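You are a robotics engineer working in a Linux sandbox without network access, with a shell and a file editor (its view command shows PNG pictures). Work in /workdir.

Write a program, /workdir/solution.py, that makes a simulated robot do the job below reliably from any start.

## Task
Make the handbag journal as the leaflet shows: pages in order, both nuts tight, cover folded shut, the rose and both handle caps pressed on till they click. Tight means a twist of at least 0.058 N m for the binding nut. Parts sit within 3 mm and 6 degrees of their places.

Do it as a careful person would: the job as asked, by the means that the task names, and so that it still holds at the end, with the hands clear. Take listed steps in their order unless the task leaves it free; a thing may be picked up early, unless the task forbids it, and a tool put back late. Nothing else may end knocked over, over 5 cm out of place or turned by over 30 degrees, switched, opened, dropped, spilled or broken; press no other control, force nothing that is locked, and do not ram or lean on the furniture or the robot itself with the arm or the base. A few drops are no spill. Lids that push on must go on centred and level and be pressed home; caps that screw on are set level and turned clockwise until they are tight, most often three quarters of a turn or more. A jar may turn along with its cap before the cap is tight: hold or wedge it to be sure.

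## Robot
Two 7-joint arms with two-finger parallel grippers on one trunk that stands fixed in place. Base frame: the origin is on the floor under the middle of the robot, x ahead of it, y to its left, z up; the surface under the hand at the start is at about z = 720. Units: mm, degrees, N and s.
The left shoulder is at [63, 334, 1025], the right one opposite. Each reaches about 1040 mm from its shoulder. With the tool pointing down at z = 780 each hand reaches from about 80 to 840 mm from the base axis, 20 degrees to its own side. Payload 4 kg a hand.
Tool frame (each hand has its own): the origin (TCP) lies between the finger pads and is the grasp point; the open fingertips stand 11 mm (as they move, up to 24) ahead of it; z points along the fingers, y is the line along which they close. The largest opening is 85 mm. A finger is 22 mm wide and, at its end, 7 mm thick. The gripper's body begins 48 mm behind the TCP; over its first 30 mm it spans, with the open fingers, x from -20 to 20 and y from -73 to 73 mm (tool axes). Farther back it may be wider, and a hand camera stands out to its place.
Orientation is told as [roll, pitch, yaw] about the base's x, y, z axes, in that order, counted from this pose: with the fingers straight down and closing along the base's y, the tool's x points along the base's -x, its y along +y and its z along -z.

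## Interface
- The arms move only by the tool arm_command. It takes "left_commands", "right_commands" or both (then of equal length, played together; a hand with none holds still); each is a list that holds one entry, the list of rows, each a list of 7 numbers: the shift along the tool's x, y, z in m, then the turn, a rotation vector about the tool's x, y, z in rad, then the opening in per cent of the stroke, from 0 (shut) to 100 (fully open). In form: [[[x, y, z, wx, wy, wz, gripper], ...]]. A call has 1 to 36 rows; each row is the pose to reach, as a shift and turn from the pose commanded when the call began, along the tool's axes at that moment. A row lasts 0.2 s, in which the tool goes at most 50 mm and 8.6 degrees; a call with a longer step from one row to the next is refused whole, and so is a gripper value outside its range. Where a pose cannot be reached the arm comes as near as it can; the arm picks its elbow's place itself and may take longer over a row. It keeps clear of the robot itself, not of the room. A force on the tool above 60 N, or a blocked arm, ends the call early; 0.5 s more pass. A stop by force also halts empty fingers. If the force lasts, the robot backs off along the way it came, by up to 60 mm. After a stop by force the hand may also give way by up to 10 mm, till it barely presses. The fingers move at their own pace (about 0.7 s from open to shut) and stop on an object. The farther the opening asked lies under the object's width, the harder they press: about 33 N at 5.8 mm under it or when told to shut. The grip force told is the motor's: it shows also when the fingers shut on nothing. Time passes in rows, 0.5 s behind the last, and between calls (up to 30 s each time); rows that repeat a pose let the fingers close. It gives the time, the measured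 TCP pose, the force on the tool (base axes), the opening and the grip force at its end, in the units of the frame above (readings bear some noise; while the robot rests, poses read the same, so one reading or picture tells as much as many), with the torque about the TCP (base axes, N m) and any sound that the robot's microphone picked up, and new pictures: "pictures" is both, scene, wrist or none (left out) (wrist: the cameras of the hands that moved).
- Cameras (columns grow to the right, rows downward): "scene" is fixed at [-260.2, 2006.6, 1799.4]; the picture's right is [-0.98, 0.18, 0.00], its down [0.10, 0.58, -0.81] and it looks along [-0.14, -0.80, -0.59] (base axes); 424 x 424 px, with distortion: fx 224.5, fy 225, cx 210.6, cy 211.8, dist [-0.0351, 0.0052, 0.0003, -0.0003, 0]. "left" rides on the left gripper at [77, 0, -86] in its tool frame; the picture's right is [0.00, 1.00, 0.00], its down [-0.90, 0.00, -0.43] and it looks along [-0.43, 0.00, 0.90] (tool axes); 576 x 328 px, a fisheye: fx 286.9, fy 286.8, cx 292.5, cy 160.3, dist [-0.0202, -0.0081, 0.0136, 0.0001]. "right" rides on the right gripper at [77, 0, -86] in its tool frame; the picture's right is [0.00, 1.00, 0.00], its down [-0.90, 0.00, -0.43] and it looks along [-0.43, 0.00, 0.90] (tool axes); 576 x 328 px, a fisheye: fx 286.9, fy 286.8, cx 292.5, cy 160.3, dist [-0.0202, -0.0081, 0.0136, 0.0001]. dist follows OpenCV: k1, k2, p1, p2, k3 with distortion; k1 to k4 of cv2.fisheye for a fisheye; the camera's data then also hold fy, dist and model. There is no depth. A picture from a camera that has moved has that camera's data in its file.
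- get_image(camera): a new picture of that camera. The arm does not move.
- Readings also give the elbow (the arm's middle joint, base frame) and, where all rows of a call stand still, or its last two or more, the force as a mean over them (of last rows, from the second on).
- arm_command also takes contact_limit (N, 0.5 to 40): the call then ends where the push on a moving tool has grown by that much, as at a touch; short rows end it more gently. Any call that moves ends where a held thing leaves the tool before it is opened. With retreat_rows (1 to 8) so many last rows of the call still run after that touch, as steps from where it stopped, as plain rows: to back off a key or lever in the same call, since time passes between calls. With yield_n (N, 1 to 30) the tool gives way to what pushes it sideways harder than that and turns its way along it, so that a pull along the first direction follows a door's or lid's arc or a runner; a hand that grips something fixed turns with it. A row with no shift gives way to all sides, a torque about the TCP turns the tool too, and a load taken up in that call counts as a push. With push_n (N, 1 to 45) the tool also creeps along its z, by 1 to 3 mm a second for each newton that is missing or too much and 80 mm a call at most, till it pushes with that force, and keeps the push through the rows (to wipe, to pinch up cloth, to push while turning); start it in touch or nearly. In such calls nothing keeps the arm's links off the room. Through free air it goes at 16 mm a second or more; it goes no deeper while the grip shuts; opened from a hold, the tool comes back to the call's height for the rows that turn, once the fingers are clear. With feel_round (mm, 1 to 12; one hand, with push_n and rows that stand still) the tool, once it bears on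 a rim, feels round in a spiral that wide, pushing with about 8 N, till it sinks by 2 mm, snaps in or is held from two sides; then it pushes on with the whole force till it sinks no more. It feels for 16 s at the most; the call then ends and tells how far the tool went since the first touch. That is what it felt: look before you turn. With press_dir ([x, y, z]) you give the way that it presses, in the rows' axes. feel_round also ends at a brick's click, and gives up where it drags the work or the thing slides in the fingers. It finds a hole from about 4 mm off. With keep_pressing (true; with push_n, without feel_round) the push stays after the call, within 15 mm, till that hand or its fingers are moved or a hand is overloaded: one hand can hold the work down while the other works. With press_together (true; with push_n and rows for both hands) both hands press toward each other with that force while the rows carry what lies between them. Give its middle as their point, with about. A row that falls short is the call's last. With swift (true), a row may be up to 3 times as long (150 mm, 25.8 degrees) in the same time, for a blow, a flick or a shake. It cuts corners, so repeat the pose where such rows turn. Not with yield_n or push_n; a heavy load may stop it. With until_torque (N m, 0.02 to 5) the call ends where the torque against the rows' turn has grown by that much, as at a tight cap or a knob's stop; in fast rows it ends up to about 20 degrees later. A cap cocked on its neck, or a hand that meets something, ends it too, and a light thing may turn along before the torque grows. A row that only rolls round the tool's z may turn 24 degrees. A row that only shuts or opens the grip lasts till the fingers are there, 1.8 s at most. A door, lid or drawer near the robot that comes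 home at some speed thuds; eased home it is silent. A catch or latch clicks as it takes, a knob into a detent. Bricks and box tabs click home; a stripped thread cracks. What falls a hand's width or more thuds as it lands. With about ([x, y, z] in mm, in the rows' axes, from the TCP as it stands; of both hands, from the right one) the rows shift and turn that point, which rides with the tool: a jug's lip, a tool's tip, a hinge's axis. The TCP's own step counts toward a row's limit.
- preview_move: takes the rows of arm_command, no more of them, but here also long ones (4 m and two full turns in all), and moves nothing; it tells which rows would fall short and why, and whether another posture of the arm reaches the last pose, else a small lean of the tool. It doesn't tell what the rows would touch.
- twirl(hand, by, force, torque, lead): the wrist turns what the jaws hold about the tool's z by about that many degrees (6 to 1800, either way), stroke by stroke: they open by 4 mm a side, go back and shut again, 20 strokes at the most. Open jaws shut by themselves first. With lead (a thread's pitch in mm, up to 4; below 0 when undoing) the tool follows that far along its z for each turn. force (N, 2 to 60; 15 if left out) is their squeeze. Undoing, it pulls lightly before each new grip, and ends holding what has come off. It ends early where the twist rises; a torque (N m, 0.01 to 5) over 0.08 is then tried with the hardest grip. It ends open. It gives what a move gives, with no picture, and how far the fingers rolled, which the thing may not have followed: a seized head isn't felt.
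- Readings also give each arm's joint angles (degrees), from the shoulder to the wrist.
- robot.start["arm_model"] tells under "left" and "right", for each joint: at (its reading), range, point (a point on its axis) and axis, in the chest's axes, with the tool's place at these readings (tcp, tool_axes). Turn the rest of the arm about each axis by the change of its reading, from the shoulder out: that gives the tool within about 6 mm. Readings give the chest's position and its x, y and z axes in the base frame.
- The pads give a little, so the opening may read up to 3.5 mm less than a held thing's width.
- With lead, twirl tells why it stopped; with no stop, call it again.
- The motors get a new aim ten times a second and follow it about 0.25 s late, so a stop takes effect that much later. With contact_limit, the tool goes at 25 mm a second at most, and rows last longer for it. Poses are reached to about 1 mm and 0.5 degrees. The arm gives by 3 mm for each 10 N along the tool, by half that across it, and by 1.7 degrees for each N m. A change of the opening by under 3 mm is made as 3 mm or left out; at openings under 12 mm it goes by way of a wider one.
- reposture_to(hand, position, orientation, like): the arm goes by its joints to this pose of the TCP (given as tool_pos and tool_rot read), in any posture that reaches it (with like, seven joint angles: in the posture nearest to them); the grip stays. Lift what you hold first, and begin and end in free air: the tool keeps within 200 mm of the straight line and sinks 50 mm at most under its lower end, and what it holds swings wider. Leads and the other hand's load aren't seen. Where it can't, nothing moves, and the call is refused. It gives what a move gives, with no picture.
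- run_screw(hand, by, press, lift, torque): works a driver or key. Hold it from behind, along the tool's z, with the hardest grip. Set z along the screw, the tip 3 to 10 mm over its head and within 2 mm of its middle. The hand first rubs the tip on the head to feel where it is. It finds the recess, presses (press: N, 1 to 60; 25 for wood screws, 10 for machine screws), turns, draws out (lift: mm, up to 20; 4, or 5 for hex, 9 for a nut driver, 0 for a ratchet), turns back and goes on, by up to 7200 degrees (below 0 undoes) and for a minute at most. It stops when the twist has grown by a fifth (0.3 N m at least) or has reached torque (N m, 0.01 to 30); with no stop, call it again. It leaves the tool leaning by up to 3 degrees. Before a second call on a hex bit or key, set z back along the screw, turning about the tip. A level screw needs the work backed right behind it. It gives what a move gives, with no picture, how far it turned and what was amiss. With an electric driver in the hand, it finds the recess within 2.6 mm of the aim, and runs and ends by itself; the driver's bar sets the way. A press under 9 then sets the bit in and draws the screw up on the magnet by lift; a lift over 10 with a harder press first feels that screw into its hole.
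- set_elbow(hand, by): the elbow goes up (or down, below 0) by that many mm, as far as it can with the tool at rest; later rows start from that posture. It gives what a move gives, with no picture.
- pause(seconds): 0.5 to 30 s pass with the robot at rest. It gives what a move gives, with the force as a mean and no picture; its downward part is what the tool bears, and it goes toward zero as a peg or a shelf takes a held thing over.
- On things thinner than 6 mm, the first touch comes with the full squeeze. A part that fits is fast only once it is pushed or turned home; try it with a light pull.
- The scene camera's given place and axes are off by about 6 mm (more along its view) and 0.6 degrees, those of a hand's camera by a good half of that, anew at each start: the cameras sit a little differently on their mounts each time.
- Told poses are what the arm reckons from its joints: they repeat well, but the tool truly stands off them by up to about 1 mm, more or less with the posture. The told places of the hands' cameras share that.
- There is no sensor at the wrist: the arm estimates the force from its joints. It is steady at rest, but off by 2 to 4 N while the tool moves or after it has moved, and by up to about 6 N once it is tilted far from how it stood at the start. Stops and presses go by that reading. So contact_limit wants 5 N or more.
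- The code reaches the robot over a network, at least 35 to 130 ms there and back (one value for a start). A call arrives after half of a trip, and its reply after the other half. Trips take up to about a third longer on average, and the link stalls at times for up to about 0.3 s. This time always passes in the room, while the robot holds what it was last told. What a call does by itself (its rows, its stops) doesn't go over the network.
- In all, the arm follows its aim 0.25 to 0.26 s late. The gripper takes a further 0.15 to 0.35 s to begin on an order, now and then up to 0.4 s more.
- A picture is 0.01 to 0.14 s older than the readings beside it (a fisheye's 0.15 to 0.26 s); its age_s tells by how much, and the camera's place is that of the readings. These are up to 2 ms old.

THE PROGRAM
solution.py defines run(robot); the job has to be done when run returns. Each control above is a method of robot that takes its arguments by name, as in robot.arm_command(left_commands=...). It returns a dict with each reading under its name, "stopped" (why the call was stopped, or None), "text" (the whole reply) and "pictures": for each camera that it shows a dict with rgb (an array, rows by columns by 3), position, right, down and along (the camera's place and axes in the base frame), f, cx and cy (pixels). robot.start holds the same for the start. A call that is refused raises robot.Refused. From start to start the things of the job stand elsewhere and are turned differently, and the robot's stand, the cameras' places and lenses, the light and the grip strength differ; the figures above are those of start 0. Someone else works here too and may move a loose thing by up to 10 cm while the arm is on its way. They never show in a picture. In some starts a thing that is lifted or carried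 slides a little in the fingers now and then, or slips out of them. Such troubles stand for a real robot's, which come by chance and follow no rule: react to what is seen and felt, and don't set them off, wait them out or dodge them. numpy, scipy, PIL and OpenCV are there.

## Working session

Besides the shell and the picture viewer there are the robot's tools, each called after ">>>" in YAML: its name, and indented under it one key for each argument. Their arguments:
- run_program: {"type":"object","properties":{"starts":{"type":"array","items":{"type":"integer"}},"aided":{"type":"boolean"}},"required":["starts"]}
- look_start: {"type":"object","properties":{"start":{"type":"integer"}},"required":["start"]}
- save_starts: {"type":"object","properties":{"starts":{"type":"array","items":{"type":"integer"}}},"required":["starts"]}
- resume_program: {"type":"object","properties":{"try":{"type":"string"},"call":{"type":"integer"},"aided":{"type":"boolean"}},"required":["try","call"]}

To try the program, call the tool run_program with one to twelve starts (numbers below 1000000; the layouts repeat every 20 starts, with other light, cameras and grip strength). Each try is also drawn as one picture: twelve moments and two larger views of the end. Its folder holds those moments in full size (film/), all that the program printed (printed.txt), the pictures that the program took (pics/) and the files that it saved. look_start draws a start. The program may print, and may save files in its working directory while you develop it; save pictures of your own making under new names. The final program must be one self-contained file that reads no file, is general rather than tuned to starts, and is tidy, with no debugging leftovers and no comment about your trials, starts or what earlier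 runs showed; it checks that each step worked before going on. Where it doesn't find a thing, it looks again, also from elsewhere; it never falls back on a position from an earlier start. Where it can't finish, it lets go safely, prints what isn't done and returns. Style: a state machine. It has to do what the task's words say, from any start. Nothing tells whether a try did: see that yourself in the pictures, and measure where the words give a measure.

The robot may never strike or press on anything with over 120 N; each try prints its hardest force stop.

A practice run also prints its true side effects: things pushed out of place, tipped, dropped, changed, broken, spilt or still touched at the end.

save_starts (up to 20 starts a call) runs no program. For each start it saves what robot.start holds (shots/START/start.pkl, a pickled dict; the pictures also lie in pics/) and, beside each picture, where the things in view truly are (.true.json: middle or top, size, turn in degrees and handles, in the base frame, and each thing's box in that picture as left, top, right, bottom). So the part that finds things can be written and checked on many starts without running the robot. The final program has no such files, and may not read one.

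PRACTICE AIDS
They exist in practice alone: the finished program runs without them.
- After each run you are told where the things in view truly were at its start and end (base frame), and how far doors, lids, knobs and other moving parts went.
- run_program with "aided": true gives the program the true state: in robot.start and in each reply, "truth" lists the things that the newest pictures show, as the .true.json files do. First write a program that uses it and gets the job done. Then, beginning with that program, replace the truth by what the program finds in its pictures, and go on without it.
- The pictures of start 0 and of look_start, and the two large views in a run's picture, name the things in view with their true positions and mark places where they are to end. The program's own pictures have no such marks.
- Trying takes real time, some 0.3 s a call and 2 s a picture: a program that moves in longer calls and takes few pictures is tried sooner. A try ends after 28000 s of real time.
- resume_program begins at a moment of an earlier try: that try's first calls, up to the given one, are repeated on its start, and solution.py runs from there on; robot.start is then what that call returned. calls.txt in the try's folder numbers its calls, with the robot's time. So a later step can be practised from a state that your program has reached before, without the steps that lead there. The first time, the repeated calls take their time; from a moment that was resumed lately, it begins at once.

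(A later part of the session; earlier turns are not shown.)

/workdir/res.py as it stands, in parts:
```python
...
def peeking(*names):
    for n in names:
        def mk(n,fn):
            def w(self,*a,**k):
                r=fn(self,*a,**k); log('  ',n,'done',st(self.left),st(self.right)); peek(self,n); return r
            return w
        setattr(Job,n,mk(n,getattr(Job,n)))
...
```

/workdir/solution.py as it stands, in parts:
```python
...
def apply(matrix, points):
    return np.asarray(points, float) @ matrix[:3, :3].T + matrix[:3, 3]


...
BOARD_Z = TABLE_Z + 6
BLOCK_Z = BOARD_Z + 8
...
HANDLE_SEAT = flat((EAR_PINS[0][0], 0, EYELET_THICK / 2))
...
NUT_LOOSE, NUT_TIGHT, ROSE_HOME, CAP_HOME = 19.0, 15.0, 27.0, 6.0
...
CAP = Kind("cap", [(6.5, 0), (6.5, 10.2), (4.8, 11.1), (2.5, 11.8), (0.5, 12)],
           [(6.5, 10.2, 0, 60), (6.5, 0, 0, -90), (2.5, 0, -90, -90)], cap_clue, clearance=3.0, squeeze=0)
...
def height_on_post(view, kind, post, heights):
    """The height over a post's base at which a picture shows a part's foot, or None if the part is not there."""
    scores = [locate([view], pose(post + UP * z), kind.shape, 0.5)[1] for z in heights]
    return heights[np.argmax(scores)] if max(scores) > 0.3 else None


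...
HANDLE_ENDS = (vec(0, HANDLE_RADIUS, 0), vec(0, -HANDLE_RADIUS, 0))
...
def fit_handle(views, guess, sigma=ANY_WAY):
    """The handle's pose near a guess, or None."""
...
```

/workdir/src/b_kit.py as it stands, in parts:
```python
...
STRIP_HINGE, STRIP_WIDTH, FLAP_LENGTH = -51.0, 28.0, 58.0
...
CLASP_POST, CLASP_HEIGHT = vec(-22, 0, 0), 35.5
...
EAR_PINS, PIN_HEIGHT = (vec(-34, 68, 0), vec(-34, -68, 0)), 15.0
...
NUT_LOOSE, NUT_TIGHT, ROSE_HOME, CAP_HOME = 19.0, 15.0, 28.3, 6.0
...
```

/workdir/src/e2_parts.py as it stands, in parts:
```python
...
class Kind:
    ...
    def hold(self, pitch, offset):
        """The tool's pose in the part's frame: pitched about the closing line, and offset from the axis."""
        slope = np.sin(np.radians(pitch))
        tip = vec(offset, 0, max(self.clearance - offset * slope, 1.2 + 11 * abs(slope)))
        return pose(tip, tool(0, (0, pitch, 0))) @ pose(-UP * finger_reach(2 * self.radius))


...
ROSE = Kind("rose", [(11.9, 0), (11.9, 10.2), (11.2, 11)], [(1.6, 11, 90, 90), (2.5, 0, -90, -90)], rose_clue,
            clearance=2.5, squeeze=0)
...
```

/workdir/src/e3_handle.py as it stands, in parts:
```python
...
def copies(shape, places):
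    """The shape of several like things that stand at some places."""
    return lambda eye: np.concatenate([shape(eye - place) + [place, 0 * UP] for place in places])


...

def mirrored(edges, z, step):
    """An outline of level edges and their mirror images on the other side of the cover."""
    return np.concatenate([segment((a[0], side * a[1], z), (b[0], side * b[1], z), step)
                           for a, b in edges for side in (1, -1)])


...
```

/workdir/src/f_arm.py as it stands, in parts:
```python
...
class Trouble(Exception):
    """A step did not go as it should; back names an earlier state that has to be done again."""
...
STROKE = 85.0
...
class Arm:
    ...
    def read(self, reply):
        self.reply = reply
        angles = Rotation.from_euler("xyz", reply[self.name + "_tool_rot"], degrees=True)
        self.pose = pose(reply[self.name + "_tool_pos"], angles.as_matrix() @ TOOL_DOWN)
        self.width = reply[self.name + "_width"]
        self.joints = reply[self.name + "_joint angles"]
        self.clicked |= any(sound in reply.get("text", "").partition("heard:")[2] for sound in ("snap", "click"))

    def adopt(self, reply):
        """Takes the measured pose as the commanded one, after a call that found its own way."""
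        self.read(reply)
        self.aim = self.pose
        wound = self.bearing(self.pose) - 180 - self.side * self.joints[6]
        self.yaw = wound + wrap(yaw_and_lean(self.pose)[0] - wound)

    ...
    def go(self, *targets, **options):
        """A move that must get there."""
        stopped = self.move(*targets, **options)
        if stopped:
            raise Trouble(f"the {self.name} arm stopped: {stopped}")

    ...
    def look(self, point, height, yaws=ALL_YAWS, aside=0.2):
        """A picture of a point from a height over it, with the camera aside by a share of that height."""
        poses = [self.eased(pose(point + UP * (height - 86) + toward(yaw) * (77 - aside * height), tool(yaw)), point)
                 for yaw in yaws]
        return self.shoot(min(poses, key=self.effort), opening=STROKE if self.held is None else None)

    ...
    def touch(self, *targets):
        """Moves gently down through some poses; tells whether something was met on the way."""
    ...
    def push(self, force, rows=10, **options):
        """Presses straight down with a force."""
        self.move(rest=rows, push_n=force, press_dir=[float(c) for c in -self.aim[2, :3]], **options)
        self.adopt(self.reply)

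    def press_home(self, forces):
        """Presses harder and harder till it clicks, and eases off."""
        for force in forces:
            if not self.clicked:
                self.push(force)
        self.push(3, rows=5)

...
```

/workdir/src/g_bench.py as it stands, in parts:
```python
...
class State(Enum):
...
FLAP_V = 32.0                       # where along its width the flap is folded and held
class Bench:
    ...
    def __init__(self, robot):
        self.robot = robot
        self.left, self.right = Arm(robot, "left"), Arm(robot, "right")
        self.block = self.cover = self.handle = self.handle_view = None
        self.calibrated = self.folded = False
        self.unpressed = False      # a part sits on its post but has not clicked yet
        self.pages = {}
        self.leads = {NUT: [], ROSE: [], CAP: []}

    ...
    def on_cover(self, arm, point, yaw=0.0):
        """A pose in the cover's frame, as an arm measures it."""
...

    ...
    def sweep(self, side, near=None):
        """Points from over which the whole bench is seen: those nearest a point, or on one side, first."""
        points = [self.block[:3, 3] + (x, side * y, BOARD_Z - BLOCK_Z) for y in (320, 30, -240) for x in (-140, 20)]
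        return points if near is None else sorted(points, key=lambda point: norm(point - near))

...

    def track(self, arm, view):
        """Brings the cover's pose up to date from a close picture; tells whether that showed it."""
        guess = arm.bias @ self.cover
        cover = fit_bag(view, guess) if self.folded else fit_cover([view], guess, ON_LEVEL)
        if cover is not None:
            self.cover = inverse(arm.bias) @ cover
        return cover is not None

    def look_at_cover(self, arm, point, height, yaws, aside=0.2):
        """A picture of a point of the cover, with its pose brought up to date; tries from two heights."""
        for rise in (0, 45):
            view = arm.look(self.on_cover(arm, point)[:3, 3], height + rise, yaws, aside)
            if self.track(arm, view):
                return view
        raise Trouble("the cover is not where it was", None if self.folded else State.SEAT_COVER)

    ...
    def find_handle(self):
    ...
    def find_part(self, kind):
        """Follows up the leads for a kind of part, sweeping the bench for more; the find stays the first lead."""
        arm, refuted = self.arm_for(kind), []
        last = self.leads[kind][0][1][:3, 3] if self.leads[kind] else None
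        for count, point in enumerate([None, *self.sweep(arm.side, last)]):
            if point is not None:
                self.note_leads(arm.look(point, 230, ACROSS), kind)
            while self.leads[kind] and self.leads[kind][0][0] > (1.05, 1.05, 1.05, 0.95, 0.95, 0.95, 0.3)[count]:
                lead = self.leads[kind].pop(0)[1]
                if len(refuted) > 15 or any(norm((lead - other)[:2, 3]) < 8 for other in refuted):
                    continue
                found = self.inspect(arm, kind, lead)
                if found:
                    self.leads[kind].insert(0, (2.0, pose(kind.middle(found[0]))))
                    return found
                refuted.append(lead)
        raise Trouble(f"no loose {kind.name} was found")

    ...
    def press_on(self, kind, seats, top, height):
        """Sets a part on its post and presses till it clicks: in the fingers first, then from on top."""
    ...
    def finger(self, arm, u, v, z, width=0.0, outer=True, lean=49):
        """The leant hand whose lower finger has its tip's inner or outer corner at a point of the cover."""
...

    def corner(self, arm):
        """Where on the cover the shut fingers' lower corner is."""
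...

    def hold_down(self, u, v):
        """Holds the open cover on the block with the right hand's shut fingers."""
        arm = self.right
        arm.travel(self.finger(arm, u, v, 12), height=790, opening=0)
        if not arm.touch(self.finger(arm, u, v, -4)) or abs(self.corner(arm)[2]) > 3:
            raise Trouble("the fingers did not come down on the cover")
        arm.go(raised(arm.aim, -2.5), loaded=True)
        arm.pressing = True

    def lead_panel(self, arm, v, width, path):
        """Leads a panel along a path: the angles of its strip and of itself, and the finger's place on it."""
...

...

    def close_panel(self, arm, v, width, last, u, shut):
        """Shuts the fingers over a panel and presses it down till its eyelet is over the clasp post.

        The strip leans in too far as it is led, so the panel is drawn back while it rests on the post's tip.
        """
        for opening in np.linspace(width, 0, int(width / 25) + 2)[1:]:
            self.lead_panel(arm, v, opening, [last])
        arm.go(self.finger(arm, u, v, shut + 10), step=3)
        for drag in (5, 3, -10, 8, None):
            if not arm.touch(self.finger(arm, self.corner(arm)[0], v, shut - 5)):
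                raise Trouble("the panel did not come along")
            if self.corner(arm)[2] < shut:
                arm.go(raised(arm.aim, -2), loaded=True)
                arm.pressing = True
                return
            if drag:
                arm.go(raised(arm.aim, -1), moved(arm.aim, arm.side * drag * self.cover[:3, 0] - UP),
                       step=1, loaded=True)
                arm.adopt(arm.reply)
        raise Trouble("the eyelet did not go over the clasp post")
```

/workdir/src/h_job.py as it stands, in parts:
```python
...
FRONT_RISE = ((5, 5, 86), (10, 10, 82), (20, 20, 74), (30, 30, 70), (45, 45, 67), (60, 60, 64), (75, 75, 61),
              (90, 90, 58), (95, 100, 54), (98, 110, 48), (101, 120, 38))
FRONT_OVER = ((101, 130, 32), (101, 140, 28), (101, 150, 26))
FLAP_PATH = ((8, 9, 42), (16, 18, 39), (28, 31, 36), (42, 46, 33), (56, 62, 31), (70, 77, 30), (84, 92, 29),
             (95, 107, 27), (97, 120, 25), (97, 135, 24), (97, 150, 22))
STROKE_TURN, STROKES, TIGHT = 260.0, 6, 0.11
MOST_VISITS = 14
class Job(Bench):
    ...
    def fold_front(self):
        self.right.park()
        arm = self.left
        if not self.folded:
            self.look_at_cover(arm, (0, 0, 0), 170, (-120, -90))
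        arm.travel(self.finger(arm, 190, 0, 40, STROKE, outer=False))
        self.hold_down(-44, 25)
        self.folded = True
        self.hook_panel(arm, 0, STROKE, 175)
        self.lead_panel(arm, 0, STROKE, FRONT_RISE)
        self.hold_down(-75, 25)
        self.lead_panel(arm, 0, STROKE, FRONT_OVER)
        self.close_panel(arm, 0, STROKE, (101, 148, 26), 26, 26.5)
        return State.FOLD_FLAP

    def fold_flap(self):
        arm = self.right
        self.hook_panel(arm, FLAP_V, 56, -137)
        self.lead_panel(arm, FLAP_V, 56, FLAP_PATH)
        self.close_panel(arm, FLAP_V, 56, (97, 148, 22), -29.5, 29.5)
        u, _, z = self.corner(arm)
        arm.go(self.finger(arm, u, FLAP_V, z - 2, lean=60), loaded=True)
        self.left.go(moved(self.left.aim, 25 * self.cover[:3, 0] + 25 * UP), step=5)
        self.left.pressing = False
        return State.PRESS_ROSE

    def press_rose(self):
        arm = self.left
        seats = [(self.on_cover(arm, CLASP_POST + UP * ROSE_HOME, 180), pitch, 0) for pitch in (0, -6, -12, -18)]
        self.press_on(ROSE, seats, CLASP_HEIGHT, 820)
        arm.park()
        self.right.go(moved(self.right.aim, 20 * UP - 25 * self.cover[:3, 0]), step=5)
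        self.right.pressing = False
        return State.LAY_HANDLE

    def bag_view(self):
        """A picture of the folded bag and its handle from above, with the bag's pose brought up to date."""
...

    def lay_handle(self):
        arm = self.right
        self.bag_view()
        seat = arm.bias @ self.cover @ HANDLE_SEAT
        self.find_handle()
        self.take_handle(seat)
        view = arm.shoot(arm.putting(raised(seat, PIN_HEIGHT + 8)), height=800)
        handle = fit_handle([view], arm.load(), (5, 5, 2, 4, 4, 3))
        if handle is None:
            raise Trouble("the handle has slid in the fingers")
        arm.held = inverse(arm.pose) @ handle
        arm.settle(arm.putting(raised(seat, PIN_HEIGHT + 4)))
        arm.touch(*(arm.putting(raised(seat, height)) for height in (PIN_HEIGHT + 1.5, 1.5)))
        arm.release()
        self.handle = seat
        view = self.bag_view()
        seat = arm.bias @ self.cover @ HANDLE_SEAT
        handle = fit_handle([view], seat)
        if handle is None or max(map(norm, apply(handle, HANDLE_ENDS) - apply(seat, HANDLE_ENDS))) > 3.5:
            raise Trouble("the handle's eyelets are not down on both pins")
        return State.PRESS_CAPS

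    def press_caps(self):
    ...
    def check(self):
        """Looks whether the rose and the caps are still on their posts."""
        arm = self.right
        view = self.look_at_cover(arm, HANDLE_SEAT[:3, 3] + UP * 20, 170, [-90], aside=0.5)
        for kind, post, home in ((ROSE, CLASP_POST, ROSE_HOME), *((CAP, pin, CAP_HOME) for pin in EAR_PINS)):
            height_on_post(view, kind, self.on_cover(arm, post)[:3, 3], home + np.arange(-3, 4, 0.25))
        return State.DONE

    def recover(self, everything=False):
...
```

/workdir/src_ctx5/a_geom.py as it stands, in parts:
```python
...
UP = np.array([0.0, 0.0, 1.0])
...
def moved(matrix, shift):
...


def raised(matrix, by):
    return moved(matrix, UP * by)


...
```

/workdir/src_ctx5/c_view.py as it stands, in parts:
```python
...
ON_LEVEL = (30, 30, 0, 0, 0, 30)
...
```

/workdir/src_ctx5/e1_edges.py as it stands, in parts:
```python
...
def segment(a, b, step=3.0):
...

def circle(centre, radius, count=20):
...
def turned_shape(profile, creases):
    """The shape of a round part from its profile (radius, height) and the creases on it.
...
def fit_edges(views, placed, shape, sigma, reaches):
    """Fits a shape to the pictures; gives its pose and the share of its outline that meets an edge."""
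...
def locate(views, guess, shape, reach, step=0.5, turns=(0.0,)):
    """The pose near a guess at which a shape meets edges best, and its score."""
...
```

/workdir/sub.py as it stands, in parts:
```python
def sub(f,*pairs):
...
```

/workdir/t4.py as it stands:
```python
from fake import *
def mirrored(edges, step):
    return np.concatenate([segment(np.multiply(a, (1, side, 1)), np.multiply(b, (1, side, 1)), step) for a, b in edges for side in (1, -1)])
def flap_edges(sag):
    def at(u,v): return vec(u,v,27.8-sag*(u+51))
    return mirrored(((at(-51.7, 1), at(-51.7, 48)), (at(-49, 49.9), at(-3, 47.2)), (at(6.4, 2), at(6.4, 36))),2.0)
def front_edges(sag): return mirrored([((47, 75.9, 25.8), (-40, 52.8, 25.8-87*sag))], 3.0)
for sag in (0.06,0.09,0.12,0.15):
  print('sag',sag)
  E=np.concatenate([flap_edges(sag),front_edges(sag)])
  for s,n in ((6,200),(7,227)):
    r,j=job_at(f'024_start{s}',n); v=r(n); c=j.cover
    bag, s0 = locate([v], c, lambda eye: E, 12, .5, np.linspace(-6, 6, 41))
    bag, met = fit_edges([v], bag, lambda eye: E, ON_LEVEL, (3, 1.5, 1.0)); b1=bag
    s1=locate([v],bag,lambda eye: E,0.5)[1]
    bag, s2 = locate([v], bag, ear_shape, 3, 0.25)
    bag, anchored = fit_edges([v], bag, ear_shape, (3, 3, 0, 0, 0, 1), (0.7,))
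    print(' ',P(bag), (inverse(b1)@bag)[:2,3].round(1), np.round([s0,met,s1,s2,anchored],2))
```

```bash
cd /workdir && cp -r src src_ctx6 && python3 - <<'E'
from sub import sub
s=open('src/e3_handle.py').read()
i=s.index('def mirrored(')
s=s[:i]+'''def mirrored(edges, step):
    """An outline of straight edges and their mirror images on the other side of the cover."""
    return np.concatenate([segment(*np.multiply(edge, (1, side, 1)), step) for edge in edges for side in (1, -1)])


def flap_edges(sag):
    """The shut flap's outline; sag is the slope at which a finger presses it down."""
    edges = (((-51.7, 1), (-51.7, 48)), ((-49, 49.9), (-3, 47.2)), ((6.4, 2), (6.4, 36)))
    return mirrored([[(u, v, 27.8 - sag * (u - STRIP_HINGE)) for u, v in edge] for edge in edges], 2.0)


def panel_edges(sag):
    return np.concatenate([flap_edges(sag), mirrored([((47, 75.9, 25.8), (-40, 52.8, 25.8 - 87 * sag))], 3.0)])


SAG = 0.135
PRESSED_FLAP = np.concatenate([flap_edges(SAG), circle(CLASP_POST + UP * (28.4 - 29 * SAG), 8.2, 60)])
EAR_EDGES = mirrored((((-20.3, 66.3, 0), (-23.2, 75.5, 0)), ((-25, 76.5, 0), (-42, 76.5, 0)),
                      ((-43.6, 75.5, 0), (-44.7, 64.3, 0))), 1.0)
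PIN_SHAPE = turned_shape([(2.5, 6), (2.5, PIN_HEIGHT - 2.5), (1.4, PIN_HEIGHT)], [(1.4, PIN_HEIGHT, 90, 90)])
ROSE_SHAPE = copies(ROSE.shape, [CLASP_POST + UP * ROSE_HOME])


def ear_shape(eye):
    return np.concatenate([EAR_EDGES, copies(PIN_SHAPE, EAR_PINS)(eye)[::2]])


def fit_bag(view, bag, clasped, reach):
    """The folded bag's pose near a guess, or None; till the rose is on, a finger presses it shut.

    The panels give its direction. As they have some play, its place comes from the rose or the ears.
    """
    panels, anchor = (panel_edges(0), ROSE_SHAPE) if clasped else (panel_edges(SAG), ear_shape)
    bag, _ = locate([view], bag, lambda eye: panels, reach, reach / 24, np.linspace(-1, 1, 41) * min(reach / 2, 30))
    bag, _ = fit_edges([view], bag, lambda eye: panels, ON_LEVEL, (3, 1.5, 1.0))
    if locate([view], bag, lambda eye: panels, 0.5)[1] < 0.3:
        return None
    bag, _ = locate([view], bag, anchor, 3, 0.25)
    bag, met = fit_edges([view], bag, anchor, (3, 3, 0, 0, 0, 1), (0.7,))
    return bag if met > 0.5 else None

'''
open('src/e3_handle.py','w').write(s)

sub('src/f_arm.py',('''    def press_home(self, forces):''','''    def hold(self, force, **options):
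        """Presses straight down, and goes on pressing while the other hand works."""
        self.push(force, rows=6, keep_pressing=True, **options)
        self.pressing = True

    def press_home(self, forces):'''))

sub('src/g_bench.py',
('self.calibrated = self.folded = False','self.calibrated = self.folded = self.clasped = False'),
('def track(self, arm, view):','def track(self, arm, view, reach=12):'),
('fit_bag(view, guess) if','fit_bag(view, guess, self.clasped, reach) if'),
('''        """A picture of a point of the cover, with its pose brought up to date; tries from two heights."""
        for rise in (0, 45):
            view = arm.look(self.on_cover(arm, point)[:3, 3], height + rise, yaws, aside)
            if self.track(arm, view):
                return view
''','''        """A picture of a point of the cover, with its pose brought up to date; looks from higher up if need be."""
        for rise, reach in ((0, 12), (80, 110), (0, 12)):
            view = arm.look(self.on_cover(arm, point)[:3, 3], height + rise, yaws, aside)
            if self.track(arm, view, reach) and not rise:
                return view
'''),
('''        arm.go(raised(arm.aim, -2.5), loaded=True)
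        arm.pressing = True
''','''        arm.hold(12)
'''))
s=open('src/g_bench.py').read()
i=s.index('    def close_panel(')
s=s[:i]+'''    def close_panel(self, arm, v, width, last, u, shut):
        """Shuts the fingers over a panel and presses it down till its eyelet is over the clasp post.

        The strip leans in too far as it is led, so the panel is drawn back while it rests on the post's tip.
        """
        for opening in np.linspace(width, 0, int(width / 25) + 2)[1:]:
            self.lead_panel(arm, v, opening, [last])
        arm.go(self.finger(arm, u, v, shut + 12), step=3)
        for drag in (4, 3, 3, -13, -3, None):
            if not arm.touch(self.finger(arm, self.corner(arm)[0], v, 19)):
                raise Trouble("the panel did not come along")
            if self.corner(arm)[2] < shut:
                return
            if drag:
                arm.go(raised(arm.aim, -1), moved(arm.aim, arm.side * drag * self.cover[:3, 0] - UP),
                       step=1, loaded=True)
                arm.adopt(arm.reply)
        raise Trouble("the eyelet did not go over the clasp post")

'''
open('src/g_bench.py','w').write(s)

sub('src/h_job.py',
('''(90, 90, 58), (95, 100, 54), (98, 110, 48), (101, 120, 38))
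FRONT_OVER = ((101, 130, 32), (101, 140, 28), (101, 150, 26))
FLAP_PATH = ((8, 9, 42), (16, 18, 39), (28, 31, 36), (42, 46, 33), (56, 62, 31), (70, 77, 30), (84, 92, 29),
             (95, 107, 27), (97, 120, 25), (97, 135, 24), (97, 150, 22))
''','''(90, 90, 58), (95, 100, 54), (98, 110, 48), (101, 120, 41))
FRONT_OVER = ((101, 130, 37), (101, 140, 34), (101, 149, 33))
FLAP_PATH = ((8, 9, 42), (16, 18, 41), (28, 31, 40), (42, 46, 39), (56, 62, 39), (70, 77, 38), (84, 92, 38),
             (93, 107, 38), (95, 120, 37), (95, 135, 37), (95, 147, 37))
'''),
('''        self.close_panel(arm, 0, STROKE, (101, 148, 26), 26, 26.5)
''','''        self.close_panel(arm, 0, STROKE, FRONT_OVER[-1], 17, 27.5)
        arm.go(self.finger(arm, 32, 0, 26), step=3, loaded=True)
        arm.push(8, rows=5)
        arm.go(moved(arm.aim, -3.5 * self.cover[:3, 0]), step=1, loaded=True)
        arm.hold(14)
'''),
('''        self.close_panel(arm, FLAP_V, 56, (97, 148, 22), -29.5, 29.5)
        u, _, z = self.corner(arm)
        arm.go(self.finger(arm, u, FLAP_V, z - 2, lean=60), loaded=True)
''','''        self.close_panel(arm, FLAP_V, 56, FLAP_PATH[-1], -14, 31)
        arm.go(self.finger(arm, -33, FLAP_V, 28, lean=60), step=3, loaded=True)
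        arm.hold(12, pictures="wrist")
        arm.pressing = False
        if locate([arm.view()], self.on_cover(arm, (0, 0, 0)), lambda eye: PRESSED_FLAP, 6, 0.5, (-2, 0, 2))[1] < 0.26:
            raise Trouble("the flap does not lie shut over the clasp post")
        arm.pressing = True
'''),
('''        self.press_on(ROSE, seats, CLASP_HEIGHT, 820)
''','''        self.press_on(ROSE, seats, CLASP_HEIGHT, 820)
        self.clasped = True
'''))
E
grep -n "pressing" src/*.py
```

```text
src/d_cover.py:50:    """The pose of the pressing block's top, x along it, from the wooden rim that shows beside the cover."""
src/f_arm.py:32:        self.pressing = False    # the fingers hold the cover down
src/f_arm.py:169:        self.pressing = False
src/f_arm.py:210:        """Presses straight down, and goes on pressing while the other hand works."""
src/f_arm.py:211:        self.push(force, rows=6, keep_pressing=True, **options)
src/f_arm.py:212:        self.pressing = True
src/f_arm.py:245:        if self.held is not None or self.aim[2, 3] < TRAVEL_Z and not self.pressing:
src/g_bench.py:4:    SURVEY = "finding the cover and the pressing block"
src/g_bench.py:13:    PRESS_ROSE = "pressing the rose on"
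src/g_bench.py:15:    PRESS_CAPS = "pressing the caps on"
src/g_bench.py:39:        if not other.pressing:
src/g_bench.py:86:        raise Trouble("the pressing block was not found")
src/h_job.py:151:        if not self.right.pressing:
src/h_job.py:226:        arm.pressing = False
src/h_job.py:229:        arm.pressing = True
src/h_job.py:231:        self.left.pressing = False
src/h_job.py:241:        self.right.pressing = False
src/h_job.py:292:            arm.pressing &= not everything
src/h_job.py:294:                if not arm.pressing:
```

```bash
cd /workdir && python3 - <<'E'
from sub import sub
sub('src/f_arm.py',('''    def hold(self, force, **options):''','''    def hold(self, force):'''),('keep_pressing=True, **options)','keep_pressing=True)'))
sub('src/h_job.py',
('''        arm.hold(12, pictures="wrist")
        arm.pressing = False
''','''        arm.push(8, rows=5, pictures="wrist")
'''),
('''        arm.pressing = True
        self.left.go''','''        arm.hold(12)
        self.left.go'''),
('''        self.bag_view()
        seat = arm.bias @ self.cover @ HANDLE_SEAT
        self.find_handle()
''','''        view = self.bag_view()
        seat = arm.bias @ self.cover @ HANDLE_SEAT
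        handle = fit_handle([view], seat)
        if handle is not None and max(map(norm, apply(handle, HANDLE_ENDS) - apply(seat, HANDLE_ENDS))) < 3.5:
            return State.PRESS_CAPS
        self.find_handle()
'''),
('''        self.handle = seat
        view = self.bag_view()
        seat = arm.bias @ self.cover @ HANDLE_SEAT
        handle = fit_handle([view], seat)
        if handle is None or max(map(norm, apply(handle, HANDLE_ENDS) - apply(seat, HANDLE_ENDS))) > 3.5:
            raise Trouble("the handle's eyelets are not down on both pins")
        return State.PRESS_CAPS
''','''        self.handle = seat
        return State.LAY_HANDLE
'''),
('''        """Looks whether the rose and the caps are still on their posts."""
        arm = self.right
        view = self.look_at_cover(arm, HANDLE_SEAT[:3, 3] + UP * 20, 170, [-90], aside=0.5)
        for kind, post, home in ((ROSE, CLASP_POST, ROSE_HOME), *((CAP, pin, CAP_HOME) for pin in EAR_PINS)):
            height_on_post(view, kind, self.on_cover(arm, post)[:3, 3], home + np.arange(-3, 4, 0.25))
        return State.DONE
''','''        """Looks whether the bag is still shut under its rose, and both caps are on their pins."""
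        arm = self.right
        view = self.look_at_cover(arm, HANDLE_SEAT[:3, 3], 130, [-90], aside=0.1)
        heights = CAP_HOME + np.arange(-3, 3.1, 0.5)
        self.bare_pins = [index for index, pin in enumerate(EAR_PINS)
                          if height_on_post(view, CAP, self.on_cover(arm, pin)[:3, 3], heights) is None]
        if self.bare_pins:
            raise Trouble("a cap is not on its pin", State.PRESS_CAPS)
        return State.DONE
'''))
sub('src/g_bench.py',
('''        points = [self.block[:3, 3] + (x, side * y, BOARD_Z - BLOCK_Z) for y in (320, 30, -240) for x in (-140, 20)]
''','''        columns = (320, 60) if self.right.pressing else (320, 30, -240)
        points = [self.block[:3, 3] + (x, side * y, BOARD_Z - BLOCK_Z) for y in columns for x in (-140, 20)]
'''),
('''        for count, point in enumerate([None, *self.sweep(arm.side, last)]):
''','''        points = self.sweep(arm.side, last)
        for count, point in enumerate([None, *points]):
'''),
('''            while self.leads[kind] and self.leads[kind][0][0] > (1.05, 1.05, 1.05, 0.95, 0.95, 0.95, 0.3)[count]:
''','''            least = 0.3 if count == len(points) else 1.05 if count < 3 else 0.95
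            while self.leads[kind] and self.leads[kind][0][0] > least:
'''))
E
cat > opt.py <<'E'

import os
START=int(os.getcwd().split('start')[-1].split('_')[0])
if START in (0,11,18,14,2): SKIP=("SET_NUTS","TIGHTEN_NUTS")
LIMIT={"FOLD_FRONT":2,"FOLD_FLAP":2,"CHECK":1}
peeking('close_panel')
E
./mk.sh src/[a-z]*.py tr.py res.py opt.py && python3 -c "import ast;ast.parse(open('solution.py').read())" && python3 -c "from fake import *" && nproc
```

```text
2
```

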